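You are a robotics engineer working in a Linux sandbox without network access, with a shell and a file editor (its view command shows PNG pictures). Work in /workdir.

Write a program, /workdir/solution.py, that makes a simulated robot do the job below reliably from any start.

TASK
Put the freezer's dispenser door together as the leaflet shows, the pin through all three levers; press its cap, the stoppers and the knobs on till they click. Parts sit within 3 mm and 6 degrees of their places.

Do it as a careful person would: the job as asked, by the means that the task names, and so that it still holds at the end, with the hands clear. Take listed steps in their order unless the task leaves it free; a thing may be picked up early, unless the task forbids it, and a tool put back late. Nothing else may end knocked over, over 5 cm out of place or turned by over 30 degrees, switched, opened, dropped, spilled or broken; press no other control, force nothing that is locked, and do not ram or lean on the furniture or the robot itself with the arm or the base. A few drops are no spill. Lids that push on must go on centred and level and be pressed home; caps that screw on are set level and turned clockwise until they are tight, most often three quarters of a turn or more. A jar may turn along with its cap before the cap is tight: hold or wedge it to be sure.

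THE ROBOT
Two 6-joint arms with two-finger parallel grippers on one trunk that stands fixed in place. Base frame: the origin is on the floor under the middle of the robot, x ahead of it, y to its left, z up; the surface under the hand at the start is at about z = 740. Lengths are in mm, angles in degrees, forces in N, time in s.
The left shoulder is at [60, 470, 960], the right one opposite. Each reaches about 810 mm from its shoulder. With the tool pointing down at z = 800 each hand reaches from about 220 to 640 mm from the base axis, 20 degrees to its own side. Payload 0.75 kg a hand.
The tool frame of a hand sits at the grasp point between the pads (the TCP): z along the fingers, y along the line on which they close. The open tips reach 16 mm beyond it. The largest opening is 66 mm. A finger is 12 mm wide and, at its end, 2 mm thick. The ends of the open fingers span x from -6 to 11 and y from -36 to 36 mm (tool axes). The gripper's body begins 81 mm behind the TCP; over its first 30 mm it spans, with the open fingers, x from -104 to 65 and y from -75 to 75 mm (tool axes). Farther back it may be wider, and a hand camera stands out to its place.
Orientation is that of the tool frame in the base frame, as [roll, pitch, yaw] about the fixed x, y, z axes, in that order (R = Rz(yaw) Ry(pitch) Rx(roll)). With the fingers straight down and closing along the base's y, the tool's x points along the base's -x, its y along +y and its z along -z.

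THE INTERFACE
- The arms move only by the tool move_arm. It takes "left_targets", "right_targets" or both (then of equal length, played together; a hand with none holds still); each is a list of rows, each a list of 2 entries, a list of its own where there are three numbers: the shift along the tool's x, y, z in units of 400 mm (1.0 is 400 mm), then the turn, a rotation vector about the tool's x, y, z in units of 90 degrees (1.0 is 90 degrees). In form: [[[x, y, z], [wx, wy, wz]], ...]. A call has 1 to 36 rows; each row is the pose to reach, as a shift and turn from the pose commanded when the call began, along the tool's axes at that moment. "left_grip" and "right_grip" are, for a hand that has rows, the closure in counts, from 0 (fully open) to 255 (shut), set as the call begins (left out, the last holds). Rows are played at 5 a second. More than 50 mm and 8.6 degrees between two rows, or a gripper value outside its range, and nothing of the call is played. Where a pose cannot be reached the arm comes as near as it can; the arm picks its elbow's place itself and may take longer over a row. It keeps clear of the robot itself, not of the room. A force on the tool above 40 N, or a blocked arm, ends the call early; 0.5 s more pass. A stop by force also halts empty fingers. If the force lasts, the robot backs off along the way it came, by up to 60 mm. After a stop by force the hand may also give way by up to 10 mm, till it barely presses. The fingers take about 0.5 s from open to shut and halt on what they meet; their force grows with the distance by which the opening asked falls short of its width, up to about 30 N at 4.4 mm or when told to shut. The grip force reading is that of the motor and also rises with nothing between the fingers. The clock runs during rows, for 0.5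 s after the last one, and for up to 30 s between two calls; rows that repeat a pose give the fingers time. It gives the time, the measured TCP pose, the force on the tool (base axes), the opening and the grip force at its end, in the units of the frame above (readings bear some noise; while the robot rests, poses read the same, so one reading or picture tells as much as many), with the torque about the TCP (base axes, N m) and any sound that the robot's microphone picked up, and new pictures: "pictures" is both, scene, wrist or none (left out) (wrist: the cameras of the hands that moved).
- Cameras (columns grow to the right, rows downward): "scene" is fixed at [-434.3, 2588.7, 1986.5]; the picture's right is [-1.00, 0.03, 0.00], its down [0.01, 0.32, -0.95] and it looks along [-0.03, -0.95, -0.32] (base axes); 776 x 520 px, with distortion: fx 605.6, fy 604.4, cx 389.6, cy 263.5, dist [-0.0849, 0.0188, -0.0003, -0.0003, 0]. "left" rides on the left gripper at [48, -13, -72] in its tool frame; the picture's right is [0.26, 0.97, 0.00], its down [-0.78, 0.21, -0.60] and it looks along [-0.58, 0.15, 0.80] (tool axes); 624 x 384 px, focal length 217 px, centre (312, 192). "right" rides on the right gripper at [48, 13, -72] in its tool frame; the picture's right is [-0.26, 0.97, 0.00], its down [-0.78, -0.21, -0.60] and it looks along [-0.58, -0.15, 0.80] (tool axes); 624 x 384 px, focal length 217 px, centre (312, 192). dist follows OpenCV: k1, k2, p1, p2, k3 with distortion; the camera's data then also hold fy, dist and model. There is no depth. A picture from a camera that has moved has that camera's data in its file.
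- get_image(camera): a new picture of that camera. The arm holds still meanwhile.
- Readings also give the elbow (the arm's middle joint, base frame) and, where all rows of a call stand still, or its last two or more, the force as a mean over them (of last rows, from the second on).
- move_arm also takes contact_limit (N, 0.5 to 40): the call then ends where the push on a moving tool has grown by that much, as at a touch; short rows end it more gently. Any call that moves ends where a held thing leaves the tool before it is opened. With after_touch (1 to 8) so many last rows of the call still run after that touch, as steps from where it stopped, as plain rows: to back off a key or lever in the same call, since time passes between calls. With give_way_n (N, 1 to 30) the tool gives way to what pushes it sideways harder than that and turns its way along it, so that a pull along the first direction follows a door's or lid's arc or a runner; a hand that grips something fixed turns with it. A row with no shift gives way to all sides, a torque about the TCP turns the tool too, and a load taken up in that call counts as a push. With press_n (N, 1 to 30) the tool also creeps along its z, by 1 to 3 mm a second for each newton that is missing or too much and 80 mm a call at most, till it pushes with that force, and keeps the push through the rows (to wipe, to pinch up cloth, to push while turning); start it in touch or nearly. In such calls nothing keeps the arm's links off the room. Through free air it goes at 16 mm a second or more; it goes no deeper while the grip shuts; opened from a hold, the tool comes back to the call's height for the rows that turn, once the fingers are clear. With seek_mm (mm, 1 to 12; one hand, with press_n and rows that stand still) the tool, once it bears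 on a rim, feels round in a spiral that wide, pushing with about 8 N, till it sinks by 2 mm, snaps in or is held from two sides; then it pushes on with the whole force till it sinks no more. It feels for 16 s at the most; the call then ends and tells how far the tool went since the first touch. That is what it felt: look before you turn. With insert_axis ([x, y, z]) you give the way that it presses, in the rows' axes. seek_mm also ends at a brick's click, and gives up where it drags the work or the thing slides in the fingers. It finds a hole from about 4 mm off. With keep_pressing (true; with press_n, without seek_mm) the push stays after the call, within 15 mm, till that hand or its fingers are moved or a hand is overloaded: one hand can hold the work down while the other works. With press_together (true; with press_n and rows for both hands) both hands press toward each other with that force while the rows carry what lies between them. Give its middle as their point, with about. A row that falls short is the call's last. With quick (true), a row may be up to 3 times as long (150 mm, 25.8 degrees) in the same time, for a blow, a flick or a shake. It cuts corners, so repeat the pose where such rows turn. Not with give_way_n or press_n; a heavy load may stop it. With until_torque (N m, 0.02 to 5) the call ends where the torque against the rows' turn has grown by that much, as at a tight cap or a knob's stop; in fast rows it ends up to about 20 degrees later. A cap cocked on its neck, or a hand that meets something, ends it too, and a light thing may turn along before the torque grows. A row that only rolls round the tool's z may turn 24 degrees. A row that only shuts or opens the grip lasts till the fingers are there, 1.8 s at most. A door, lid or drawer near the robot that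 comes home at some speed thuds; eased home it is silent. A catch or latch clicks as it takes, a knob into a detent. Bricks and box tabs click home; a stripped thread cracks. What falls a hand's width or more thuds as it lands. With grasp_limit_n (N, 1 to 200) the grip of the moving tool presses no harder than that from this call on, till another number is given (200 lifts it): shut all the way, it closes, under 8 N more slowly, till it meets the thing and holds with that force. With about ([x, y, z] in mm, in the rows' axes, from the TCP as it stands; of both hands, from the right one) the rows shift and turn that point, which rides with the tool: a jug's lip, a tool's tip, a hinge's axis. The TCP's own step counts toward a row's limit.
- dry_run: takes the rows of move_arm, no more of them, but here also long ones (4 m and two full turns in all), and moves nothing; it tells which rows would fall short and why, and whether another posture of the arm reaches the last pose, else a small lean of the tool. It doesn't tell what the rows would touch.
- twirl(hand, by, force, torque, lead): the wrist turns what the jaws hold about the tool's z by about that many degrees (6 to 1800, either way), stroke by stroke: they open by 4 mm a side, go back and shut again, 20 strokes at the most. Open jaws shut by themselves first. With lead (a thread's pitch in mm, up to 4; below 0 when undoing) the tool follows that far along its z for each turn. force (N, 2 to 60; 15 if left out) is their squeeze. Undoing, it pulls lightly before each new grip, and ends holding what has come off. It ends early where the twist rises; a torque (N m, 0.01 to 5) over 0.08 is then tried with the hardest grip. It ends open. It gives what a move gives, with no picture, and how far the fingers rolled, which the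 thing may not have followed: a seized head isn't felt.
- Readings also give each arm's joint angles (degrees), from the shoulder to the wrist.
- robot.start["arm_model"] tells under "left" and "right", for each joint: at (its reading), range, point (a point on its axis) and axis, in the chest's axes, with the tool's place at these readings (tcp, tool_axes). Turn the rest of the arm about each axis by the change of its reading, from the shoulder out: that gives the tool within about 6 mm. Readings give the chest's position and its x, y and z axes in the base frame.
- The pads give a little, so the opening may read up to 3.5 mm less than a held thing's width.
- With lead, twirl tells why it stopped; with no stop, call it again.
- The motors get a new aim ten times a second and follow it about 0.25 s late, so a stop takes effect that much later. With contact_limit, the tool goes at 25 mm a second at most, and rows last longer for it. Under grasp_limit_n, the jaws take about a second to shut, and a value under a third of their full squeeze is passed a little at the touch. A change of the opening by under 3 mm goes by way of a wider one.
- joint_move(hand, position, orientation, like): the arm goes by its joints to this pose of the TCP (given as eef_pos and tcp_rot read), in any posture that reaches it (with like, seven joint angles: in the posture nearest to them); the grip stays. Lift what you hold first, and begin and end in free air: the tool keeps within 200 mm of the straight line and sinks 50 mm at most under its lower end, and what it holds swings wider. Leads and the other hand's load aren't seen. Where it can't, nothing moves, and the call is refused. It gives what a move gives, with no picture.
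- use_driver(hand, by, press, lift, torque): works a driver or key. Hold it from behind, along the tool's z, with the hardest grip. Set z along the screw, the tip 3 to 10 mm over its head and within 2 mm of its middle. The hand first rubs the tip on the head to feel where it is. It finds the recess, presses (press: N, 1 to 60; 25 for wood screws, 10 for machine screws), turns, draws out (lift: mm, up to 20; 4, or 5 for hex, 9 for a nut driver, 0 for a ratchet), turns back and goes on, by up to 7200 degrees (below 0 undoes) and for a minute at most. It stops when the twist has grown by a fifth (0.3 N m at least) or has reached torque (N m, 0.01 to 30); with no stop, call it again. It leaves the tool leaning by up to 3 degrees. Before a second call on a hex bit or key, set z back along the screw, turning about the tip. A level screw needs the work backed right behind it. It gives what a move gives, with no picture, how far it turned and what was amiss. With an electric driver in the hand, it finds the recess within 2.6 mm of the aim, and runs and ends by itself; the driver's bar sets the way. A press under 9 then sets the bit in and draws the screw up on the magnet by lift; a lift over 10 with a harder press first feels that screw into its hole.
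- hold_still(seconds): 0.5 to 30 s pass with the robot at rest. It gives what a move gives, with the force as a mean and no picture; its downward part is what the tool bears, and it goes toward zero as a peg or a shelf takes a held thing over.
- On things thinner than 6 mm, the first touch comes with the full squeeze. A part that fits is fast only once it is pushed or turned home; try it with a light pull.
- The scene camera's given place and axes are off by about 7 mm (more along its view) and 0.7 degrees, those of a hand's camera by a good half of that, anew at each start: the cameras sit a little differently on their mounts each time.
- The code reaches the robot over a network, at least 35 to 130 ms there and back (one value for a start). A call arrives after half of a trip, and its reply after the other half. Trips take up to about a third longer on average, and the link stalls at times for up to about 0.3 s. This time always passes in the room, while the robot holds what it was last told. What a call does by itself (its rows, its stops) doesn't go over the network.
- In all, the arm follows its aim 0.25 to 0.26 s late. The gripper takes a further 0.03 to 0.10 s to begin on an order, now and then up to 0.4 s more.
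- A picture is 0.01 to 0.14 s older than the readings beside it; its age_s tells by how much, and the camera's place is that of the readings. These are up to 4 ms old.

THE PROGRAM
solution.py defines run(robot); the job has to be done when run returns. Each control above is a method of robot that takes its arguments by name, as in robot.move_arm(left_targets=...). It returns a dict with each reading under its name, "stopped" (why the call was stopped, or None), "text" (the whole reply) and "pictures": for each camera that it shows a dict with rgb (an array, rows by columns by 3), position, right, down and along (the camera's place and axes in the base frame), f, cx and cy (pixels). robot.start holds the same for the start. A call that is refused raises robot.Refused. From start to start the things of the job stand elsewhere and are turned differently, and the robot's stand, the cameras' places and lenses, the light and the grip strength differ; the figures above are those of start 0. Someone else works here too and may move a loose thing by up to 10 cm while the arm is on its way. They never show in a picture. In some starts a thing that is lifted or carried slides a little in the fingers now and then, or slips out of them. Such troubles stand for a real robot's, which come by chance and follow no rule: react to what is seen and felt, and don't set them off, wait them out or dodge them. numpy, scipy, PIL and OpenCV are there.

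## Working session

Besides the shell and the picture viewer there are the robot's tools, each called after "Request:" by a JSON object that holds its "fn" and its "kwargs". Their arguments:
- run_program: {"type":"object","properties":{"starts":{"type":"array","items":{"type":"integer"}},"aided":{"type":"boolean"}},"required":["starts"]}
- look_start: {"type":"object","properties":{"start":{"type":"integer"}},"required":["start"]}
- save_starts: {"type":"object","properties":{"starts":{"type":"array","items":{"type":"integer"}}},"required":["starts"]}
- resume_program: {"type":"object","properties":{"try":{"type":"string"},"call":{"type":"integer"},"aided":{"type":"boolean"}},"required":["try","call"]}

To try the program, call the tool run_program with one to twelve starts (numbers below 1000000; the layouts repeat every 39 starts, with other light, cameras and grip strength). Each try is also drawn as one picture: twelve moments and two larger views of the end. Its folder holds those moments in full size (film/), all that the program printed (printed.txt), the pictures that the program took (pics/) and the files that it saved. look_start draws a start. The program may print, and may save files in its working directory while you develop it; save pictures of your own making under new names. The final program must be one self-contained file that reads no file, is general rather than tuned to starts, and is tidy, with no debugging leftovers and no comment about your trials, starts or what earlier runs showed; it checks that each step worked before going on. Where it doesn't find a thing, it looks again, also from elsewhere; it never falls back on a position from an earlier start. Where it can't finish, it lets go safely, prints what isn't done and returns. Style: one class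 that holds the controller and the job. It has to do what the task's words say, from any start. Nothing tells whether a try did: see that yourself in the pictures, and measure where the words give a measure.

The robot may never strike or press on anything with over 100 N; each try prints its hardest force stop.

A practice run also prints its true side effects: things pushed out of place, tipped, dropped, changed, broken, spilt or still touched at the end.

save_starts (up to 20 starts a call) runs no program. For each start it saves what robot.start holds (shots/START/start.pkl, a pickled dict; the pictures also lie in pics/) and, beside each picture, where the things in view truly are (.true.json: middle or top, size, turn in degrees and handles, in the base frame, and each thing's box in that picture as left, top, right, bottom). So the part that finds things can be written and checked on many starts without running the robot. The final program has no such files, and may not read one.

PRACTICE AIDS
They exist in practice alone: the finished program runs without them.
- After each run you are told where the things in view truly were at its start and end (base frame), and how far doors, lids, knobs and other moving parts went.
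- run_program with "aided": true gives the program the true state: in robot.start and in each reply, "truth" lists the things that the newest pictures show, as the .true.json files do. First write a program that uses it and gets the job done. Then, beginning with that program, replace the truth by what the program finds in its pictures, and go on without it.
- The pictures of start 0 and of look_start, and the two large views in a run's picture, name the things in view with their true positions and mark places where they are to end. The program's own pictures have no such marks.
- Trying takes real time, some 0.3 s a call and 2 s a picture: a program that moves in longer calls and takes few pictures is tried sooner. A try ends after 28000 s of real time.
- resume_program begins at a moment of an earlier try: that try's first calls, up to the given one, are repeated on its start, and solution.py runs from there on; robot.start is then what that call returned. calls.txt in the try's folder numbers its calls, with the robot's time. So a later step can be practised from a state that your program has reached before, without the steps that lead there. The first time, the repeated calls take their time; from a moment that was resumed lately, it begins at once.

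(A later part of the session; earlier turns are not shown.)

```bash
cd /workdir; cat src/e_move.py
```

```text
# ---------------------------------------------------------------- the controller and the job

STIFFNESS = np.array([86, 280, 225, 40, 76, 15.0])      # N m per radian
LAG = np.array([(0, 0, 0.33, 0), (-0.1, 1.15, 0.26, 0.47), (0.5, 0, 0.42, 0), (0, 0, 0, 0), (0.1, 0, 0, 0), (0, 0, 0, 0)])
LAG_DOUBT = np.array([(0.1, 0, 0.1, 0), (0.5, 0.5, 0.15, 0.15), (0.4, 0, 0.15, 0)] + [(0.15, 0, 0, 0)] * 3)
LONGEST_LEAD = 60                                       # of the aim before the tool; with more the arm counts as blocked
DEAD_BAND = np.array([0.04, 0.04, 0.06, 0, 0, 0])
DOUBT = np.r_[np.tile([0.35, 0.4, 0.4, 2, 1.5, 4, 0.7, 0.7, 0.7, 0.3, 0.3, 0.3], 2), 12, 12, 0.3, 0.05, 0.05, 4]
SURVEY = ((230, 5, 0), (250, 35, 0), (360, 55, 0), (380, 20, 0), (540, 18, 10), (470, 42, 0), (600, 42, 15))
SECOND_SURVEY = ((290, -12, 15), (300, 62, 15), (440, 62, 15), (430, 30, 0), (450, 0, 15), (560, -2, 25), (640, 28, 25),
                 (620, 55, 25))
AWAY, HOVER = 45, 16                                    # how far the hand draws back; the gap before a seat
DETOUR = 9                                              # the cost of setting a part down on its way
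EASY, TIGHT = 12, 16                                    # costs up to which a grasp counts as easy, and as safe
FOUND = 0.42                                            # the share of a thing's edges that has to show
SLACK = np.diag(np.square([0.3, 0.3, 0.3, 0.08, 0.08, 0.08]))


class DoorAssembly:
    def __init__(self, robot):
        self.robot, self.mishaps = robot, (RuntimeError, robot.Refused)
        self.things, self.foreseen, self.sightings, self.views = [], [], [], []
        self.steps = leaflet_steps()
        self.door, self.door_guess, self.clicks, self.moves_left = None, None, 0, 12
        self.errors, self.covariance = np.zeros(len(DOUBT)), np.diag(DOUBT**2)
        self.left, self.right = self.arms = [self.new_arm(hand) for hand in HANDS]
        self.take_reading(robot.start)

    # ------------------------------------------------------------ moving

    def new_arm(self, hand):
        """An arm's state; mount is the camera's pose on the hand and hold that of the held part."""
        start, first = self.robot.start, 12 * HANDS.index(hand)
        mount = inv(read_pose(start, hand)) @ camera_pose(start["pictures"][hand])
        return Record(hand=hand, mount=mount, aim=read_pose(start, hand), slack=np.eye(4),
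                      lag=LAG.copy(), lag_spread=LAG_DOUBT[:, :, None]**2 * np.eye(4), offsets=slice(first, first + 6),
                      tweak=slice(first + 6, first + 12), held=None, hold=None, gripped=None, taken_from=None,
                      firm=False, stays=False, shunned=[], clouds={})

    def take_reading(self, reply):
        self.reply = reply
        for arm in self.arms:
            arm.q = inverse(arm.hand, read_pose(reply, arm.hand))
            arm.opening = reply[arm.hand + "_grip_width"]

    def tool(self, arm, q=None):
        """Where the tool truly is when the joints read q."""
        q = arm.q if q is None else q
        return arm.slack @ forward(arm.hand, q + self.errors[arm.offsets]) @ step(self.errors[arm.tweak])

    def posture(self, arm, T):
        """What the joints read when the tool truly is at T."""
        return inverse(arm.hand, inv(arm.slack) @ T @ inv(step(self.errors[arm.tweak]))) - self.errors[arm.offsets]

    def wake(self, arm):
        """Commands the pose that keeps the arm where it is, so that the pose which later rows start from is known."""
        aim = self.aim_for(arm, arm.q, np.zeros(6))
        turn = Rotation.from_matrix(aim[:3, :3]).as_euler("xyz", degrees=True)
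        self.take_reading(self.robot.joint_move(hand=arm.hand, position=aim[:3, 3].tolist(), orientation=turn.tolist(),
                                                like=self.reply[arm.hand + "_joint angles"]))
        arm.aim = aim

    def aim_for(self, arm, q, ways, lead=0):
        """The pose to command for the joints to come to rest at q, when they arrive turning these ways."""
        aim = q + lead - (arm.lag * lag_terms(q, ways)).sum(1)
        aim[1] = min(aim[1], LOWEST_AIM)
        return forward(arm.hand, aim)

    def play(self, arm, aims, **options):
        """Sends the tool through these poses, in rows and calls that the robot takes; False if it was stopped."""
        poses = [arm.aim]
        for T in aims:
            last, change = poses[-1], offset(inv(poses[-1]) @ T)
            count = int(max(norm(change[:3]) / 45, norm(change[3:]) / 8)) + 1
            poses += [last @ step(change * (k + 1) / count) for k in range(count)]
        for first in range(1, len(poses), 36):
            batch = poses[first:first + 36]
            rows = [(offset(inv(arm.aim) @ T).reshape(2, 3) / [[400], [90]]).tolist() for T in batch]
            self.take_reading(self.robot.move_arm(**{arm.hand + "_targets": rows}, **options))
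            self.clicks += any(line.startswith("heard") and ("snap" in line or "click" in line)
                               for line in self.reply["text"].split("\n"))
            short = self.reply["stopped"] or "out of reach" in self.reply["text"]
            arm.aim = read_pose(self.reply, arm.hand) if short else batch[-1]
            if short:
                self.wake(arm)
            self.check_grips()
            if short:
                return False
        return True

    def check_grips(self):
        for arm in self.arms:
            if arm.held and arm.opening < 0.4 * arm.held.kind.width:
                self.things.remove(arm.held)
                arm.held = None
                raise RuntimeError("the part slipped out of the fingers")

    def drive(self, arm, postures, force=np.zeros(3), learn=False):
        """Runs the joints through these postures. The aims make up for their sag and friction and, with a force
        (N, base axes), lead them by as much as it takes for the tool to push with it."""
        reached, ways, stops = arm.q, np.zeros(6), []
        for q in postures:
            moves = np.abs(q - reached) > DEAD_BAND
            reached, ways = np.where(moves, q, reached), np.where(moves, np.sign(q - reached), ways)
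            stops = (stops or [(arm.q, ways)]) + [(reached, ways)]
        slopes = jacobian(arm.hand, arm.q)[:3]
        bend = slopes.T @ force / 1000 / STIFFNESS
        bend = np.degrees(bend) * LONGEST_LEAD / max(LONGEST_LEAD, norm(slopes @ bend))
        aims = [self.aim_for(arm, q, ways, bend) for q, ways in stops]
        arm.lag_spread[:, 0, 0] += LAG_DOUBT[:, 0]**2 * min(0.4, 0.004 + np.abs(reached - arm.q).max() / 100)
        done = self.play(arm, aims + aims[-1:])
        if done and learn:
            self.learn_lag(arm, lag_terms(reached, ways), arm.q - reached, ways != 0)
        return done

    def learn_lag(self, arm, terms, misses, moved):
        """A Kalman filter's update of each moved joint's sag and friction."""
        for k in np.flatnonzero(moved):
            shared = arm.lag_spread[k] @ terms[k]
            gain = shared / (shared @ terms[k] + (0.14 if k == 1 else 0.24)**2)
            arm.lag[k] += gain * misses[k].clip(-0.8, 0.8)
            arm.lag_spread[k] -= np.outer(gain, shared)

    def line(self, arm, T, pace):
        """The postures on the straight way to T, pace mm apart."""
        start = self.tool(arm)
        change = offset(inv(start) @ T)
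        count = int(max(norm(change[:3]) / pace, norm(change[3:]) / 5)) + 1
        return [self.posture(arm, start @ step(change * (k + 1) / count)) for k in range(count)]

    def move(self, arm, T, within=np.inf, point=PAD, way=np.zeros(3)):
        """Moves straight to T, and corrects until the point (in the tool's frame) is within so many mm; along the way,
        if one is given, it may be three times as far off. Gives how far off it is."""
        lag = arm.lag.copy()
        for attempt in range(8):
            if not self.drive(arm, self.line(arm, T, 10), learn=True):
                raise RuntimeError("the arm was held up")
            miss = apply(self.tool(arm), point) - apply(T, point)
            if norm(miss - way * (miss @ way) * 2 / 3) < within + 0.08 * attempt:
                return norm(miss)
            if attempt and norm(miss) > 9:
                break
        if norm(miss) > 4:                              # something is in the way, so the misses told nothing of the lag
            arm.lag = lag
            self.drive(arm, [arm.q])
        return norm(miss)

    def set_opening(self, arm, opening):
        if abs(opening - arm.opening) > 1:
            self.play(arm, [arm.aim], **{arm.hand + "_grip": int(np.clip(255 - opening * 255 / WIDE, 0, 255))})

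    def obstacles(self, arm, skip=None):
        """What the arm has to keep clear of. The other hand makes room, unless it has to stay."""
        other = self.other(arm)
        hands = [new_thing(WHOLE_HAND, self.tool(other))] if other.stays else []
        things = [thing for thing in self.things if thing is not skip and thing is not arm.held]
        return things + self.foreseen + hands + [TRUNK]

    def hand_points(self, arm, opening, spacing=13):
        key = round(opening), spacing
        if key not in arm.clouds:
            arm.clouds[key] = hand_cloud(arm.mount, *key)
        return arm.clouds[key]

    def gap(self, arm, T, opening, skip=None):
        """How much room the hand has at T, up to 25 mm; the fingertips count as 4 mm farther off."""
        for spacing in (13, 4):
            points = self.hand_points(arm, opening, spacing)
            points, allowance = apply(T, points), (points[:, 2] / 10 + 3).clip(0, 4)
            least = room(points, allowance, self.obstacles(arm, skip), 0)
            if not 0 < least < 8:
                break
        return min(least, room(points, allowance, []))

    def way_gap(self, arm, q):
        """The room of the whole arm, with what it holds, in this posture."""
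        T, frames = self.tool(arm, q), joint_frames(arm.hand, q)
        others = self.obstacles(arm)
        gaps = [self.gap(arm, T, arm.opening), room(spaced(frames[2][:3, 3], frames[3][:3, 3], 30), -40, others)]
        if arm.held:
            gaps.append(room(apply(T @ arm.hold, arm.held.kind.cloud), 0, others))
        return min(gaps)

    def exits(self, arm, q):
        """Ways from this posture up into the open, each a cost and a list of postures."""
        backed = self.posture(arm, self.tool(arm, q) @ pose(-Z * AWAY))
        ways = [(angle, [q, raised(q, angle)]) for angle in (0, 5, 10, 16, 24, 34)]
        if joint_margin(backed) > 0 and np.abs(backed - q).max() < 40:
            ways += [(angle + 7, [q, backed, raised(backed, angle)]) for angle in (0, 8, 16, 28)]
        return ways

    def travel(self, arm, T):
        """Takes the tool to T through free air, rising over what is in the way; False if there is no way. The room
        that the arm needs grows from either end of the way."""
        arm.slack = np.eye(4)
        start, goal = arm.q, self.posture(arm, T)
        ends = [(forward(arm.hand, q)[:3, 3], self.way_gap(arm, q)) for q in (start, goal)]

        def postures(corners, pace):
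            return [q for a, b in zip(corners, corners[1:]) for q in joint_line(arm.hand, a, b, pace)]

        def clear(corners, share):
            for q in postures(corners, 14):
                place = forward(arm.hand, q)[:3, 3]
                needed = min(share * min(22, 0.8 * gap + norm(place - end) / 12) for end, gap in ends)
                if self.way_gap(arm, q) < min(needed, *(gap - 1 if gap < 4 else np.inf for _, gap in ends)):
                    return False
            return True

        for share in (1, 0.7, 0.4):
            outs, ins = ([way for way in self.exits(arm, q) if clear(way[1], share)] for q in (start, goal))
            for (_, out), (_, back) in sorted(itertools.product(outs, ins), key=lambda pair: pair[0][0] + pair[1][0]):
                if clear([out[-1], back[-1]], share):
                    if not self.drive(arm, postures(out + back[::-1], 35) or [goal]):
                        raise RuntimeError("the arm was stopped on its way")
                    return True
        return False

    def park(self, arm):
        """Takes the hand up and out to its own side."""
        rest = leaning(shoulder(arm.hand) + (270, -30 * SIDE[arm.hand], 60), 0, 10)
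        if norm(self.tool(arm)[:3, 3] - rest[:3, 3]) > 40 and not arm.stays:
            self.travel(arm, rest)

    def other(self, arm):
        return self.left if arm is self.right else self.right

    # ------------------------------------------------------------ looking and calibrating

    def look(self, arm):
        return self.view_of(arm, self.robot.get_image(camera=arm.hand)["pictures"][arm.hand], arm.q, arm.opening)

    def view_of(self, arm, picture, q, opening):
        view = new_view(picture, self.tool(arm, q) @ arm.mount, finger_hulls(arm.mount, opening))
        view.arm, view.picture, view.q, view.opening = arm, picture, q, opening
        return view

    def fit_mount(self, arm):
        """Measures the camera's place on the hand by the open fingers, seen before several backgrounds."""
        views = [new_view(view.picture, arm.mount) for view in self.views if view.arm is arm][:4]
        fit = locate(views, finger_shape(arm.opening), np.eye(4), [3.5] * 3 + [0.4] * 3, tries=16)
        arm.mount, arm.clouds = inv(fit.pose) @ arm.mount, {}
        self.views = [self.view_of(view.arm, view.picture, view.q, view.opening) for view in self.views]
        self.note('mount', fit.score, arm.mount[:3, 3])

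    def blockers(self, but):
        """What may hide a thing from the camera."""
        for arm in self.arms:
            if arm.held:
                arm.held.pose = self.tool(arm) @ arm.hold
        return [thing for thing in self.things if thing is not but]

    def door_error(self, arm, q, seen):
        """By how much the arm's model misplaces a door that its camera saw so, and how that grows with the errors."""
        frames = joint_frames(arm.hand, q + self.errors[arm.offsets])
        frames = inv(self.door.pose) @ np.array(frames[:6] + [frames[6] @ step(self.errors[arm.tweak])] * 3)
        axes = frames[range(9), :3, (2, 1, 1, 2, 1, 2, 0, 1, 2)]
        twists = np.hstack([np.radians(np.cross(frames[:, :3, 3], axes)), axes]).T
        slopes = np.zeros((6, len(DOUBT)))
        slopes[:, arm.offsets], slopes[:, -6:] = twists[:, :6], -np.eye(6)
        slopes[:, arm.tweak] = np.hstack([np.vstack([axes[6:].T, np.zeros((3, 3))]), twists[:, 6:]])
        return offset(frames[-1] @ arm.mount @ seen), slopes

    def calibrate(self):
        """Fits the arms' joint offsets and the door's pose to all sightings of the door."""
        for _ in range(3):
            information, pull = np.diag(DOUBT**-2), -self.errors / DOUBT**2
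            for sighting in self.sightings:
                error, slopes = self.door_error(sighting.arm, sighting.q, sighting.seen)
                weight = sighting.weight / (1 + sighting.misfit / 12)
                information, pull = information + slopes.T @ weight @ slopes, pull - slopes.T @ weight @ error
            self.covariance = np.linalg.inv(information)
            self.errors += self.covariance @ pull
            self.door.pose = self.door_guess @ step(self.errors[-6:])
            for sighting in self.sightings:
                sighting.error = self.door_error(sighting.arm, sighting.q, sighting.seen)[0]
                sighting.misfit = sighting.error @ sighting.weight @ sighting.error
        for thing in self.things:
            if thing.seat is not None:
                thing.pose = self.door.pose @ thing.seat

    def sight_door(self, view):
        """Finds the door in the view and corrects the arm by it; False if it doesn't show well enough."""
        arm = view.arm
        arm.slack = np.eye(4)
        view.camera = self.tool(arm, view.q) @ arm.mount
        slopes = self.door_error(arm, view.q, inv(view.camera) @ self.door.pose)[1]
        spread = slopes @ self.covariance @ slopes.T + 9 * SLACK
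        fit = locate([view], DOOR, self.door.pose, spread, self.blockers(self.door), 8 if spread.trace() > 12 else 2)
        if fit.score < 0.36 or fit.seen < 100 or fit.surprise > 40:
            return False
        noise = 4 * np.linalg.inv(fit.information + 1e-3 * np.eye(6))
        sighting = Record(arm=arm, q=view.q, seen=inv(view.camera) @ fit.pose, misfit=0,
                          weight=np.linalg.inv(noise + SLACK))
        self.sightings.append(sighting)
        self.calibrate()
        arm.slack = self.door.pose @ step(-SLACK @ sighting.weight @ sighting.error) @ inv(self.door.pose)
        view.camera = self.tool(arm, view.q) @ arm.mount
        return True

    def face(self, arm, target, distance, turn=0, tilt=25, subject=None):
        """Points the camera at the target from this distance, about so turned from the shoulder's direction and so
        tilted; False if there is no room. If the target is on a subject, nothing else may hide it."""
        ahead = bearing(target - shoulder(arm.hand)) + turn
        spot = apply(arm.mount, unit((0, -0.42, 1)) * distance)
        choices = sorted(itertools.product(range(-90, 91, 15), range(0, 81, 8)),
                         key=lambda choice: choice[0]**2 + 4 * (choice[1] - tilt)**2)
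        for heading, lean in choices:
            T = leaning(target, ahead + heading, lean) @ pose(-spot)
            if subject and behind(self.obstacles(arm, subject), (T @ arm.mount)[:3, 3], target[None]).any():
                continue
            if joint_margin(self.posture(arm, T)) > 5 and self.gap(arm, T, arm.opening) > 22 and self.travel(arm, T):
                return True
        return False
```

```bash
cd /workdir; cat src/f_find.py src/g_plan.py
```

```text
    # ------------------------------------------------------------ finding things

    def survey(self, stations):
        """Pictures of the table; a station is a distance from the shoulder, a turn inward and a tilt."""
        for arm in self.arms:
            self.park(self.other(arm))
            self.set_opening(arm, WIDE)
            for reach, turn, tilt in stations:
                heading = -SIDE[arm.hand] * turn
                for rise in (30, 70, 110):
                    T = leaning(shoulder(arm.hand) + apply(spin(Z * heading), (reach, 0, rise)), heading, tilt)
                    if self.strain(arm, T) < np.inf and self.gap(arm, T, WIDE) >= 25 and self.travel(arm, T):
                        self.views.append(self.look(arm))
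                        break

    def develop(self):
        """Brings the views' camera poses up to date and names their colours."""
        for arm in self.arms:
            arm.slack = np.eye(4)
            views = [view for view in self.views if view.arm is arm]
            for view in views:
                view.camera = self.tool(arm, view.q) @ arm.mount
            label_views(views)

    def find_door(self):
        """Finds the black door with bare table round it, and calibrates both arms roughly on it."""
        self.develop()
        black, bare = votes(self.views, GRID + Z * 70) @ liking("black"), votes(self.views, GRID)[..., 0]
        cells, yaws = 2 * np.argwhere(black[::2, ::2] > 0.4), [spin(Z * yaw) for yaw in range(-45, 46, 5)]
        around = patch((-100, -160), (-76, 160), (72, -160), (96, 160), (-76, -186), (72, -162), (-76, 162), (72, 186))
        scores = pattern(black, cells, yaws, patch((-44, -96), (32, 96))) + pattern(bare, cells, yaws, around)
        if scores.max(initial=0) < 1:
            return False
        yaw, cell = np.unravel_index(scores.argmax(), scores.shape)
        self.door_guess = on_table(cells[cell], pose(Z * (DOOR_TOP - TABLE)) @ yaws[yaw])
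        self.door, self.sightings = new_thing(DOOR, self.door_guess), []
        self.things, self.errors, self.covariance = [self.door], np.zeros(len(DOUBT)), np.diag(DOUBT**2)
        for view in sorted(self.views, key=lambda view: -visible(view, DOOR, self.door.pose).weight.sum()):
            self.sight_door(view)
        return len(self.sightings) >= 2

    def find_leaflet(self, shares):
        """Finds the leaflet by its long white lower edge with bare table before it."""
        bare, white = shares[..., 0], shares @ liking("white")
        cells, yaws = np.argwhere((white > 0.3) & grown(bare > 0.5, 8)), [spin(Z * yaw) for yaw in range(-45, 46)]
        before = patch((-22, -210), (-6, 210), (-6, -238), (18, -214), (-6, 214), (18, 238))
        scores = pattern(white, cells, yaws, patch((2, -204), (18, 204))) + pattern(bare, cells, yaws, before)
        self.note('leaflet', scores.max(initial=0))
        if scores.max(initial=0) > 1.1:
            yaw, cell = np.unravel_index(scores.argmax(), scores.shape)
            foot = on_table(cells[cell], yaws[yaw])
            self.things += [new_thing(LEAFLET, foot @ spin(Y * 27)), new_thing(LEAFLET_FOOT, foot)]

    def find_furniture(self):
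        """Finds the table's top, its free spots, the leaflet and other large things, which count as tall; gives
        the cells that smaller things stand on."""
        self.develop()
        self.things = [thing for thing in self.things if thing is self.door or thing.seat is not None]
        shares = votes(self.views, GRID, self.things)
        top = shrunk(covered([block_over(blobs(shrunk(shares[..., 0] > 0.5, 8))[0], 99)], 0), 4)
        self.find_leaflet(shares * top[..., None])
        shares = votes(self.views, GRID, self.things)
        taken = top & (shares[..., 1:].sum(2) > 3 * shares[..., 0] + 0.1) & ~covered(self.things, 8)
        self.things += [block_over(cells, 330) for cells in blobs(grown(shrunk(taken, 32), 32))]
        self.spots = GRID[::6, ::6][(shrunk(top, 64) & shrunk(shares[..., 0] > 0.3, 16))[::6, ::6]] - Z * CELL
        self.dbg = shares[..., 0], taken, top
        return taken & ~covered(self.things, 8)

    def find_things(self):
        """Lists the things on the table anew: the known shapes one by one, where colours and edges show them, and
        a plain block for anything else."""
        taken = self.find_furniture()
        near = grown(taken, 12)
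        points = GRID[near][:, None] + np.outer(range(23), Z * CELL)
        shares = votes(self.views, points, self.things)
        wanted = [(shape, [np.eye(4)], None, "white") for shape in (HOLDER, CRADLE)]
        wanted += [(task.kind.shape, task.kind.rests, task.kind, task.colour) for task in self.steps if not task.part]
        wanted.sort(key=lambda entry: entry[2] is LEVER)
        volume, found = np.zeros((*taken.shape, 23), np.float32), set()
        for least, (k, (shape, rests, kind, colour)) in itertools.product((FOUND, FOUND - 0.1), enumerate(wanted)):
            if k in found:
                continue
            T = self.cradled_pin() if kind is PIN else None
            if T is None:
                volume[near] = shares @ liking(colour)
                cells = np.argwhere(grown(taken, 4) & ~covered(self.things, 4 if least == FOUND else 16))
                poses = all_round(rests, len(kind.turns) if kind else 1, 10)
                inside, around = (pattern(volume, cells, poses, layer(shape, *span)) for span in ((-99, -1.2), (5, 9)))
                T = self.best_match(shape, poses, cells, inside - around / 2 - 0.08 * (poses[:, 2, 2:3] < 0.9), least)
            if T is not None:
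                found.add(k)
                self.things.append(new_thing(shape, T, kind, colour))
                inside = clearance(shape, apply(inv(T), points.reshape(-1, 3))) < 2
                shares[inside.reshape(points.shape[:2])] = np.eye(len(TINTS))[0]
        volume[near] = shares[..., 0] < 0.25
        for rest in blobs(grown(shrunk(taken & ~covered(self.things, 12), 8), 8)):
            self.things.append(block_over(rest, CELL * (2 + volume[tuple(rest.T)].cumprod(1).sum(1).max())))
        self.dbg += (taken & ~covered(self.things, 10),)

    def match(self, shape, guess, spread):
        """How well the shape's edges show near the guess, in the views that have the most of it, and its pose there."""
        views = sorted(self.views, key=lambda view: -visible(view, shape, guess, self.things).weight.sum()
                       / norm((view.camera - guess)[:3, 3]))[:5]
        fit = locate(views, shape, guess, spread, self.things, 1)
        alone = [refine([view], shape, fit.pose, fit.pose, np.diag([1, 1, 1, 25, 25, 25]), self.things, (1.2, 0.9, 0.7, 0.7))
                 for view in views]
        score = sum(one.score * (one.seen + 5) for one in alone) / (fit.seen + 5) - 0.002 * fit.surprise
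        self.note('   cand', NAMES[id(shape)], fit.pose[:3, 3], fit.pose[2, 2], fit.score - 0.002 * fit.surprise, score, fit.seen, fit.surprise)
        return score, fit.pose

    def cradled_pin(self):
        """The pin's pose if it lies on the cradle."""
        matches = [self.match(PIN.shape, thing.pose @ spin(Z * yaw) @ CRADLED, (1.5, 1.5, 6, 0.7, 0.7, 0.01))
                   for thing in self.things if thing.shape is CRADLE for yaw in (90, -90)]
        return max([(FOUND - 0.04, None)] + matches, key=lambda match: match[0])[1]

    def best_match(self, shape, poses, cells, scores, least):
        """Of the poses with the best scores, the one whose edges show best; None if none of them shows."""
        best, floor = (least, None), max(0.2, scores.max(initial=0) - 0.35)
        for _ in range(30):
            if scores.max(initial=0) <= floor:
                break
            k, cell = np.unravel_index(scores.argmax(), scores.shape)
            guess, distances = on_table(cells[cell], poses[k]), norm(cells - cells[cell]) * CELL
            match = self.match(shape, guess, spread_about(inv(poses[k]), (4, 4, 0.7, 0.3, 0.3, 10)))
            best = max(best, match, key=lambda match: match[0])
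            alike = np.einsum("nij,ij->n", poses[:, :3, :3], poses[k, :3, :3]) > 2.8
            scores[np.ix_(alike, distances < 20)] = -1
            if match[0] > FOUND + 0.1:
                scores[:, distances > (-1 if guess[2, 2] > 0.9 else 30)] = -1
        self.note(' BEST', NAMES[id(shape)], best[0])
        return best[1]

    def look_over_table(self):
        """Finds the loose things anew; where one is missing, it looks from more places."""
        if not self.views:
            self.survey(SURVEY)
        self.find_things()
        if sum(bool(thing.kind) for thing in self.things) < len(self.steps):
            self.survey(SECOND_SURVEY)
            self.find_things()
        self.views = []

    def study_door(self, arm):
        """Calibrates the arm on the door, seen in several postures."""
        self.park(self.other(arm))
        seen = 0
        for turn, tilt in ((0, 25), (45, 40), (-45, 40), (0, 56), (30, 8), (-30, 16), (60, 56), (-60, 56)):
            if self.face(arm, apply(self.door.pose, (-15, 0, -10)), 190, turn, tilt):
                self.views.append(self.look(arm))
                seen += self.sight_door(self.views[-1])
            if seen == 5:
                break
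        return seen >= 3

    # ------------------------------------------------------------ planning

    def strain(self, arm, poses):
        """A cost for each of many tool poses. It grows near the joints' ends and near poses that haven't worked; it is
        infinite out of reach and in the table."""
        costs = np.full(poses.shape[:-2], np.inf)
        above = (poses[..., 2, :3] @ CORNERS.T).min(-1) + poses[..., 2, 3] > TABLE
        if above.any():
            q = self.posture(arm, poses[above])
            margin = joint_margin(q)
            costs[above] = np.where(margin > 1, ((14 - margin).clip(0) / 6)**2 + (q[:, 3] / 120)**2 + (q[:, 5] / 170)**2, np.inf)
        for T in arm.shunned:
            costs += 6 * (norm(poses[..., :3, 3] - T[:3, 3]) < 15) * ((poses * T)[..., :3, :3].sum((-2, -1)) > 2.85)
        return costs

    def way_out(self, arm, T, opening, part):
        """The cost of having the open hand round a part at T, and the best shift that takes the hand away."""
        gap, best = self.gap(arm, T, opening, part), (np.inf, None)
        if gap > 1:
            for way in (-T[:3, 2], unit(Z - T[:3, 2]), Z)[:3 if abs(T[2, 1]) < 0.1 else 1]:
                if joint_margin(self.posture(arm, pose(way * AWAY) @ T)) > 0:
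                    least = min(gap, *(self.gap(arm, pose(way * AWAY * k / 3) @ T, opening, part) for k in (1, 2, 3)))
                    best = min(best, (tightness(least), way * AWAY), key=lambda choice: choice[0])
                    if least == gap:
                        break
        return best

    def pick_cost(self, arm, T, part):
        return self.way_out(arm, T, part.kind.width + 12, part)[0]

    def seat_cost(self, arm, T, part, seat):
        """The cost of bringing a part to its seat with the tool ending at T."""
        cost = self.way_out(arm, T, part.kind.width + 10, part)[0] if arm.hand in part.kind.hands else np.inf
        for share in (1, 0.5) if cost < np.inf else ():
            before = pose(-seat[:3, :3] @ part.kind.way * (part.kind.travel + HOVER) * share) @ T
            cost = max(cost, tightness(self.gap(arm, before, part.kind.width, part)), self.strain(arm, before))
        return cost

    def cheapest(self, arm, poses, cost_of, budget=np.inf):
        """The cost and the index of the best of these tool poses, if it is within the budget."""
        strains, best = self.strain(arm, poses), (np.inf, None)
        for k in np.argsort(strains):
            if strains[k] >= min(budget, best[0] - 0.3):
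                break
            cost = strains[k] + cost_of(poses[k])
            if cost < min(budget, best[0]):
                best = cost, k
        return best

    def plan_seat(self, arm, part, hold, seat):
        """The cost of seating a part that is so held, and how it is to be turned there."""
        turns = part.kind.turns
        cost, k = self.cheapest(arm, seat @ turns @ inv(hold), lambda T: self.seat_cost(arm, T, part, seat))
        return cost, turns[k or 0]

    def grasp_costs(self, part, seat):
        """For each arm and grasp, the cost of getting a part so held to the seat, straight or with a new grip."""
        holds = [inv(grasp) for grasp in part.kind.grasps]
        straight = np.array([[self.plan_seat(arm, part, hold, seat)[0] for hold in holds] for arm in self.arms])
        return part.kind.costs + np.minimum(straight, (part.kind.costs + straight).min() + DETOUR)

    def plan_grasp(self, part, place, costs, budget=np.inf):
        """The best arm and grasp for a part at this place, if there is one within the budget."""
        kind, best = part.kind, None
        picks = place @ kind.turns @ kind.grasps[:, None]
        bounds = costs + [self.strain(arm, picks).min(1) for arm in self.arms]
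        for side, k in ranked(bounds):
            if bounds[side, k] >= budget:
                break
            arm = self.arms[side]
            cost, turn = self.cheapest(arm, picks[k], lambda T: self.pick_cost(arm, T, part), budget - costs[side, k])
            if turn is not None:
                grasp, opening = kind.turns[turn] @ kind.grasps[k], kind.width + 12
                best = Record(part=part, arm=arm, cost=costs[side, k] + cost, grasp=grasp, opening=opening,
                              away=self.way_out(arm, place @ grasp, opening, part)[1])
                budget = best.cost - 0.3
        return best

    def plan_fetch(self, parts, costs=None, budget=np.inf):
        """The best arm and grasp for any of these parts."""
        best = None
        for part in parts:
            own = part.kind.costs if costs is None else costs
            best = self.plan_grasp(part, part.pose, own, best.cost if best else budget) or best
        return best

    @contextmanager
    def foreseeing(self, things):
        """Plans as if these things were there too."""
        self.foreseen = things
        try:
            yield
        finally:
            self.foreseen = []

    def newcomers(self, part):
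        """The parts that will come onto the door before this one is needed at the latest."""
        last = max(k for k, task in enumerate(self.steps) if task.kind is part.kind and task.colour == part.colour)
        return [new_thing(task.kind.shape, self.door.pose @ task.seat) for task in self.steps[:last] if not task.part]

    def cramped(self, part):
        """Whether a loose part is hard to get at, or will be harder to get at when it is needed."""
        now = self.plan_fetch([part], budget=EASY)
        with self.foreseeing(self.newcomers(part)):
            return not (now and self.plan_fetch([part], budget=now.cost + 1.5))

    def plan_set_down(self, arm, costs, uprightness=(1, 0, -1)):
        """Where on the table the held part is best put, standing if possible, to be gripped anew."""
        part, kind = arm.held, arm.held.kind
        others = self.obstacles(arm)
        spots = np.array([pose(spot) for spot in self.spots])
        crowds = np.array([25 - room(spot[None] + Z * 90, -60, others) for spot in self.spots]) / 10
        best = np.inf, None
        for rests in filter(None, ([T for T in kind.rests if round(T[2, 2]) == up] for up in uprightness)):
            poses = all_round(rests, len(kind.turns), 24)
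            places, crowd = (spots[:, None] @ poses).reshape(-1, 4, 4), crowds.repeat(len(poses))
            bounds = crowd + self.strain(arm, places[:, None] @ (kind.turns @ inv(arm.hold))).min(1)
            places, crowd, bounds = (array[bounds < np.inf] for array in (places, crowd, bounds))
            bounds += self.onward_costs(kind, places, costs)
            for k in np.argsort(bounds):
                if bounds[k] >= best[0] - 1.5:
                    break
                if room(apply(places[k], kind.cloud), 0, others, 0) < 20:
                    continue
                cost, turn = self.cheapest(arm, places[k] @ kind.turns @ inv(arm.hold), lambda T: self.pick_cost(arm, T, part))
                plan = turn is not None and self.plan_grasp(part, places[k], costs, best[0] - cost - crowd[k])
                if plan:
                    best = crowd[k] + cost + plan.cost, places[k] @ kind.turns[turn]
            if best[1] is not None:
                return best[1]
        raise RuntimeError("there is no room to set the part down")

    def onward_costs(self, kind, places, costs):
        """For each place, about what it costs at least to take a part on from there."""
        onward = np.full(len(places), costs.max())
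        for side, k in ranked(costs):
            if costs[side, k] >= onward.min(initial=np.inf) + 4 or not len(places):
                break
            strains = self.strain(self.arms[side], places[:, None] @ (kind.turns @ kind.grasps[k]))
            onward = np.minimum(onward, costs[side, k] + strains.min(1))
        return onward

    def goals(self, part):
        """Shifts over the free table that take a part to where a hand gets at it easily, the shortest first."""
        points, others = apply(part.pose, part.kind.cloud), [thing for thing in self.things if thing is not part]
        needed = min(8, room(points, 0, others, 0) - 1)
        for length, heading in itertools.product(range(30, 200, 15), range(0, 360, 15)):
            shift = apply(spin(Z * heading), X * length)
            if (all(room(points + shift * share, 0, others, 0) > needed for share in np.linspace(0, 1, length // 10))
                    and self.plan_grasp(part, pose(shift) @ part.pose, part.kind.costs, EASY - 3)):
                yield shift

    def plan_poke(self, arm, hold, part, shift):
        """The cost and the first pose of a pin, so held, whose tip is to push a part by the shift."""
        shifts, others = [pose(shift * share) for share in (0, 0.5, 1)], self.obstacles(arm, part)
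        slants = pose(poking(part, unit(shift))[0], Z * bearing(shift)) @ SLANTS
        clear = [min(room(apply(by @ P, PIN.cloud), 0, others, 0) for by in shifts) > 10 for P in slants]
        pins = (slants[clear, None] @ PIN.turns).reshape(-1, 4, 4)
        cost, k = self.cheapest(arm, pins @ inv(hold), lambda T: max(
            self.strain(arm, by @ T) + tightness(self.gap(arm, by @ T, PIN.width) - 8) for by in shifts))
        return cost, None if k is None else pins[k]

    def plan_press(self, arms, part, depth):
        """The best arm and tool pose for pushing a part on by so much with the shut fingertips."""
        way, plans = part.pose[:3, :3] @ part.kind.way, []
        poses = part.pose @ part.kind.crown @ PRESSES
        for arm in arms:
            def cost_of(T):
                ends = pose(-way * HOVER) @ T, pose(way * depth) @ T
                return (between(T[:3, 2], way) / 30)**2 + max(
                    self.strain(arm, end) + tightness(self.gap(arm, end, 0, part)) for end in ends)
            cost, k = self.cheapest(arm, poses, cost_of)
            if k is not None:
                plans.append((cost, arm, poses[k]))
        if not plans:
            raise RuntimeError("there is no room to press the part")
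        return min(plans, key=lambda plan: plan[0])[1:]
```

```bash
cd /workdir; cat src/h_skill.py
```

```text
    # ------------------------------------------------------------ handling parts

    def measure(self, views, thing, guess, *spreads):
        """The thing's pose as the views show it, or None if it isn't there. Each further spread is tried as long as
        the fit leaves a doubt."""
        best = 0.3, None
        for k, spread in enumerate(spreads):
            fit = locate(views, thing.shape, guess, spread, self.blockers(thing), 4 + 8 * k)
            self.fitted(views, thing, guess, fit)
            if fit.seen > 12 and fit.surprise < 30 and fit.score - 0.003 * fit.surprise - 0.03 * k > best[0]:
                best = fit.score - 0.003 * fit.surprise, fit.pose
            if best[0] > 0.46:
                break
        return best[1]

    def measure_hold(self, arm, views, doubt=1):
        """Measures how the part lies in the fingers, where it may also have slid down or twisted; gives how far
        its nose is from where it was thought to be."""
        tool, kind = self.tool(arm), arm.held.kind
        guess, grip = tool @ arm.hold, inv(arm.hold) @ pose(PAD)
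        down = np.r_[grip[:3, :3] @ (tool[2, :3] * (1, 0, 1)), 0, 0, 0]
        near = (spread_about(grip, np.array([0.8, 0.3, 0.8, 0.6, 1.2, 0.8]) * doubt) + np.outer(down, down) * 4.5**2
                + spread_about(pose(grip[:3, 3]), (0, 0, 0, 0, 0, 5 if kind is LEVER else 0)))
        wide = 2 * near + np.outer(down, down) * 20**2 + spread_about(grip, (2, 0, 2, 0, 7, 0))
        found = self.measure(views, arm.held, guess, near, wide)
        if found is None:
            arm.firm = False
            return np.inf
        arm.hold = inv(tool) @ found
        arm.firm = norm(apply(arm.hold, arm.gripped) - PAD) < 12
        return norm(apply(found, kind.nose) - apply(guess, kind.nose))

    def measure_loose(self, views, part, doubt):
        """Measures where a part is on the table, about so many mm from where it was thought to be."""
        middle = apply(part.pose, part.middle)
        spread = spread_about(inv(part.pose) @ pose(middle), (doubt, doubt, 1.2, 0.4, 0.4, 0.75 * doubt))
        found = self.measure(views, part, part.pose, spread)
        if found is None:
            raise RuntimeError("the part isn't where it was")
        if len(part.kind.turns) > 1:
            found = pose(apply(found, part.middle)) @ swing(part.pose[:3, 2], found[:3, 2]) @ pose(-middle) @ part.pose
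        part.pose = found

    def measure_seated(self, views, part):
        """Measures where a part sits on the door; False if it doesn't show there."""
        found = self.measure(views, part, part.pose, np.r_[0.7 + 2.5 * np.abs(part.kind.way), 1.2, 1.2, 1.2])
        if found is not None:
            part.pose, part.seat = found, inv(self.door.pose) @ found
        return found is not None

    def seat_of(self, task):
        """Where a step's part belongs, on the door and on the part that it sits on."""
        seat = self.door.pose @ task.seat
        if task.base and task.base.part:
            seat[:3, 3] = (task.base.part.pose @ inv(task.base.seat) @ task.seat)[:3, 3]
        return seat

    def aim_of(self, task):
        """Where the hand lets go of a step's part."""
        return self.seat_of(task) @ pose(Z * task.kind.short)

    def hover(self, plan):
        """Brings the open hand before the part and takes a fresh look at it; False if the plan doesn't fit then."""
        arm, part = plan.arm, plan.part
        self.park(self.other(arm))
        self.set_opening(arm, plan.opening)
        arm.shunned.append(part.pose @ plan.grasp)
        if not self.travel(arm, pose(plan.away) @ part.pose @ plan.grasp):
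            return False
        arm.shunned.pop()
        self.measure_loose([self.look(arm)], part, 4)
        T = part.pose @ plan.grasp
        return joint_margin(self.posture(arm, T)) > 0.6 and self.gap(arm, T, plan.opening, part) > 1

    def pick(self, planner):
        """Picks up a part as the planner says; gives the arm that holds it, or None if there is no plan that fits."""
        for plan in itertools.islice(iter(planner, None), 5):
            if self.hover(plan):
                return self.grip(plan)
        return None

    def grip(self, plan):
        """Grips the part before the hand, lifts it and looks how it lies in the fingers."""
        arm, part, away, T = plan.arm, plan.part, plan.away, plan.part.pose @ plan.grasp
        arm.shunned.append(T)
        self.move(arm, pose(away * 0.55) @ T, 1.5, way=unit(away))
        if self.move(arm, T, 1.2) < 4:
            self.set_opening(arm, 0)
        self.note('GRIP', arm.opening, offset(inv(T) @ self.tool(arm)), self.reply[arm.hand + '_ft_force'], arm.q)
        if not -5 < arm.opening + 1.5 - part.kind.width < 5:
            self.set_opening(arm, plan.opening)
            self.move(arm, pose(away) @ T)
            raise RuntimeError("the fingers missed the part")
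        arm.shunned.pop()
        arm.held, arm.hold = part, inv(self.tool(arm)) @ part.pose
        arm.gripped, arm.taken_from, arm.firm = apply(plan.grasp, PAD), part.pose, False
        self.lift(arm, T, away)
        self.measure_hold(arm, [self.look(arm)], 2 + abs(T[2, 1]) * 20)
        return arm

    def lift(self, arm, T, away):
        """Lifts the part straight up from T if there is room for that, else by the shift given."""
        needed = min(10, self.gap(arm, T, arm.opening) - 1)
        for first, rest in ((Z * 10, Z * AWAY), (Z * 10, away), (away / 5, away)):
            poses = [pose(first + rest * share) @ T for share in np.linspace(0, 1, 5)]
            if all(self.strain(arm, end) < np.inf and self.gap(arm, end, arm.opening) > needed for end in poses):
                break
        self.drive(arm, [self.posture(arm, end) for end in poses])

    def push(self, arm, goal, way, most, stride, rise=4):
        """Goes along the way to the goal, pushing harder, up to most N, where it is held up; a click ends it too.
        Gives how far it is from the goal then."""
        force, clicks, missing = 0, self.clicks, (goal - self.tool(arm))[:3, 3] @ way
        while missing > 0.4 and force <= most and self.clicks == clicks:
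            lead = min(missing, stride if force == 0 else 3)
            done = self.drive(arm, self.line(arm, pose(way * (lead - missing)) @ goal, 3), way * force)
            before, missing = missing, (goal - self.tool(arm))[:3, 3] @ way
            self.note('push', force, missing, self.reply[arm.hand + '_ft_force'], (self.tool(arm) - goal)[:3, 3])
            if not done:
                break
            if before - missing < 0.4 * lead:
                force += rise
            elif before - missing > lead + 1:
                force = max(0, force - rise / 2)
        return missing

    def let_go(self, arm):
        """Takes the load off, opens the fingers and draws the hand back."""
        part, opening = arm.held, arm.held.kind.width + 10
        self.drive(arm, [arm.q])
        T = self.tool(arm)
        part.pose = T @ arm.hold
        away = self.way_out(arm, T, opening, part)[1]
        arm.held, arm.stays = None, False
        self.set_opening(arm, opening)
        self.move(arm, pose(-T[:3, 2] * AWAY if away is None else away) @ T)

    def set_down(self, arm, place):
        """Puts the held part on the table, feeling for it from higher up if the part's hold isn't known."""
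        part = arm.held
        arm.shunned.append(place @ inv(arm.hold))
        if not self.travel(arm, pose(Z * (25 if arm.firm else AWAY)) @ arm.shunned[-1]):
            raise RuntimeError("there is no way to set the part down")
        if self.measure_hold(arm, [self.look(arm)]) < np.inf:
            self.move(arm, pose(Z * 5) @ place @ inv(arm.hold), 2)
        self.push(arm, pose(-Z * 6) @ place @ inv(arm.hold), -Z, 0, 3)
        self.let_go(arm)
        arm.shunned.pop()
        part.pose = place

    def poke(self, arm, part, shift):
        """Pushes a part by the shift with the held pin's tip, in short strokes, while the other hand's camera looks on."""
        other, pin = self.other(arm), self.plan_poke(arm, arm.hold, part, shift)[1]
        if pin is None or not self.travel(arm, pose(Z * HOVER) @ pin @ inv(arm.hold)):
            raise RuntimeError("there is no way to the part")
        goal = apply(part.pose, part.kind.waist) + shift
        with self.foreseeing([new_thing(shape, pose(shift * share) @ pin @ T) for share in (0, 0.5, 1)
                              for shape, T in ((WHOLE_HAND, inv(arm.hold)), (PIN.shape, np.eye(4)))]):
            if not self.face(other, pin[:3, 3] + Z * 3, 240, -30 * SIDE[other.hand], 40, part):
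                raise RuntimeError("the part can't be watched")
        for _ in range(25):
            views = [self.look(other), self.look(arm)]
            self.sight_door(views[0])
            self.measure_loose(views, part, 5)
            rest = (goal - apply(part.pose, part.kind.waist)) * (1, 1, 0)
            if self.measure_hold(arm, views, 2) == np.inf or rest @ unit(shift) < 6:
                break
            way = unit(unit(rest) + unit(shift))
            pin[:3, 3], run_up, stroke = poking(part, way)
            start = pin @ inv(arm.hold)
            end = pose(way * (run_up + stroke)) @ start
            if self.strain(arm, end) == np.inf or self.gap(arm, end, arm.opening) < 4:
                break
            self.move(arm, start, 0.8, arm.hold[:3, 3], way)
            self.drive(arm, self.line(arm, end, 3))
            self.note('POKE', apply(part.pose, part.kind.waist), way, apply(self.tool(arm), arm.hold[:3, 3]) - apply(end, arm.hold[:3, 3]))
            part.pose = pose(way * stroke * 0.8) @ part.pose
            self.move(arm, start)

    def press(self, arms, part, depth):
        """Sets the shut fingertips of one of these arms before a part that is to be pushed on by so much."""
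        arm, T = self.plan_press(arms, part, depth)
        way = part.pose[:3, :3] @ part.kind.way
        self.park(self.other(arm))
        self.set_opening(arm, 0)
        if not self.travel(arm, pose(-way * HOVER) @ T):
            raise RuntimeError("there is no way to the part")
        self.move(arm, pose(-way * 5) @ T, 1.2, Z * 16, way)
        return arm, pose(way * depth) @ T, way

    def back_off(self, arm, way):
        arm.stays = False
        self.drive(arm, [arm.q])
        self.move(arm, pose(-way * HOVER) @ self.tool(arm))

    def press_home(self, task):
        """Pushes a part that is in its place the rest of its way, with the fingertips."""
        part, clicks = task.part, self.clicks
        depth = offset(inv(part.pose) @ self.seat_of(task))[:3] @ part.kind.way
        if part.kind is CAP:
            self.brace_pin(task.base.part)
        arm, goal, way = self.press([arm for arm in self.arms if arm.hand in part.kind.hands], part, depth)
        self.push(arm, pose(way * 4) @ goal, way, part.kind.force, 10, 5)
        task.clicked |= self.clicks > clicks
        part.pose = self.seat_of(task)
        part.seat = inv(self.door.pose) @ part.pose
        self.back_off(arm, way)
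        if part.kind is CAP:
            self.back_off(self.right, -way)
        return arm

    def brace_pin(self, pin):
        """Holds the pin's head against the door with the right hand's fingertips."""
        arm, goal, way = self.press([self.right], pin, 0)
        self.push(arm, pose(way * 6) @ goal, way, CAP.force, 5, 8)
        arm.stays = True

    def sight(self, arm, task, witness, doubt=1):
        """Looks at the door, the seat and the held part, also with the other hand as a witness; gives by how much
        the part had shifted in the fingers."""
        views = [self.look(arm) for arm in [arm] + [self.other(arm)] * witness]
        for view in views:
            self.sight_door(view)
        if task.base:
            self.measure_seated(views, task.base.part)
        return self.measure_hold(arm, views, doubt)

    def insert(self, arm, task, turn, wary):
        """Brings the held part before its seat, lines it up by sight and pushes it in. When wary, the other hand's
        camera looks on."""
        part, kind, other = arm.held, arm.held.kind, self.other(arm)
        way = self.seat_of(task)[:3, :3] @ kind.way

        def before(distance):
            return pose(-way * distance) @ self.aim_of(task) @ turn @ inv(arm.hold)

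        self.park(other)
        arm.shunned.append(before(0))
        if not self.travel(arm, before(kind.travel + HOVER)):
            raise RuntimeError("there is no way to the seat")
        arm.stays = True
        mouth = apply(before(kind.travel) @ arm.hold, kind.nose)
        witness = (wary or kind is PIN) and kind is not CAP and self.face(other, mouth, 200, 25 * SIDE[other.hand], 48)
        if kind is CAP:
            self.brace_pin(task.base.part)
        doubt = 2.5 if wary or kind is PIN else 1
        self.sight(arm, task, witness, doubt)
        for _ in range(4):
            if not arm.firm:
                raise RuntimeError("the part has shifted in the fingers")
            self.move(arm, before(kind.travel + 4), 0.9, apply(arm.hold, kind.nose), way)
            if self.sight(arm, task, witness, doubt) < 1.5:
                break
        else:
            raise RuntimeError("the part doesn't keep still in the fingers")
        nose = apply(arm.hold, kind.nose)
        miss = apply(self.tool(arm), nose) - apply(before(0), nose)
        if norm(np.cross(miss, way)) > 0.9:
            self.move(arm, before(kind.travel + 4), 0.7, nose, way)
        self.note('lined', apply(self.tool(arm), nose) - apply(before(kind.travel), nose))
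        clicks, rise = self.clicks, min(4, kind.force / 3)
        entered = self.push(arm, before(kind.travel - 7), way, min(kind.force, 8), 4, rise) < 2.5
        if entered:
            if witness:
                self.park(other)
            entered = self.push(arm, before(0.5), way, min(kind.force, 16), 10, rise) < 6
        if entered and kind is LEVER:
            entered = self.sight(arm, task, False) < np.inf and norm(
                apply(self.tool(arm) @ arm.hold, kind.nose) - apply(self.aim_of(task), kind.nose)) < 3.5
        if not entered:
            self.drive(arm, [arm.q])
            self.move(arm, pose(way * ((before(kind.travel + HOVER) - self.tool(arm))[:3, 3] @ way)) @ self.tool(arm))
            arm.stays = False
        elif not kind.short and self.clicks == clicks:
            self.push(arm, before(-4), way, kind.force, 3, 7)
        if kind is CAP:
            self.back_off(other, -way)
        if entered:
            task.clicked = self.clicks > clicks
            self.let_go(arm)
            arm.shunned.pop()
            task.part, part.pose = part, self.aim_of(task) if kind is PIN else self.seat_of(task)
            part.seat = inv(self.door.pose) @ part.pose
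        return entered

    def inspect(self, arm, task):
        """How far a step's part is from its seat, in its own axes; None if it doesn't show there from anywhere."""
        crown = (task.part.pose @ task.kind.crown)[:3, 3]
        for turn in (None, 0, 40, -40):
            if turn is None or self.face(arm, crown - Z * 15, 170, turn, 40):
                view = self.look(arm)
                self.sight_door(view)
                if task.base:
                    self.measure_seated([view], task.base.part)
                if self.measure_seated([view], task.part):
                    return offset(inv(self.seat_of(task)) @ task.part.pose)
        return None
```

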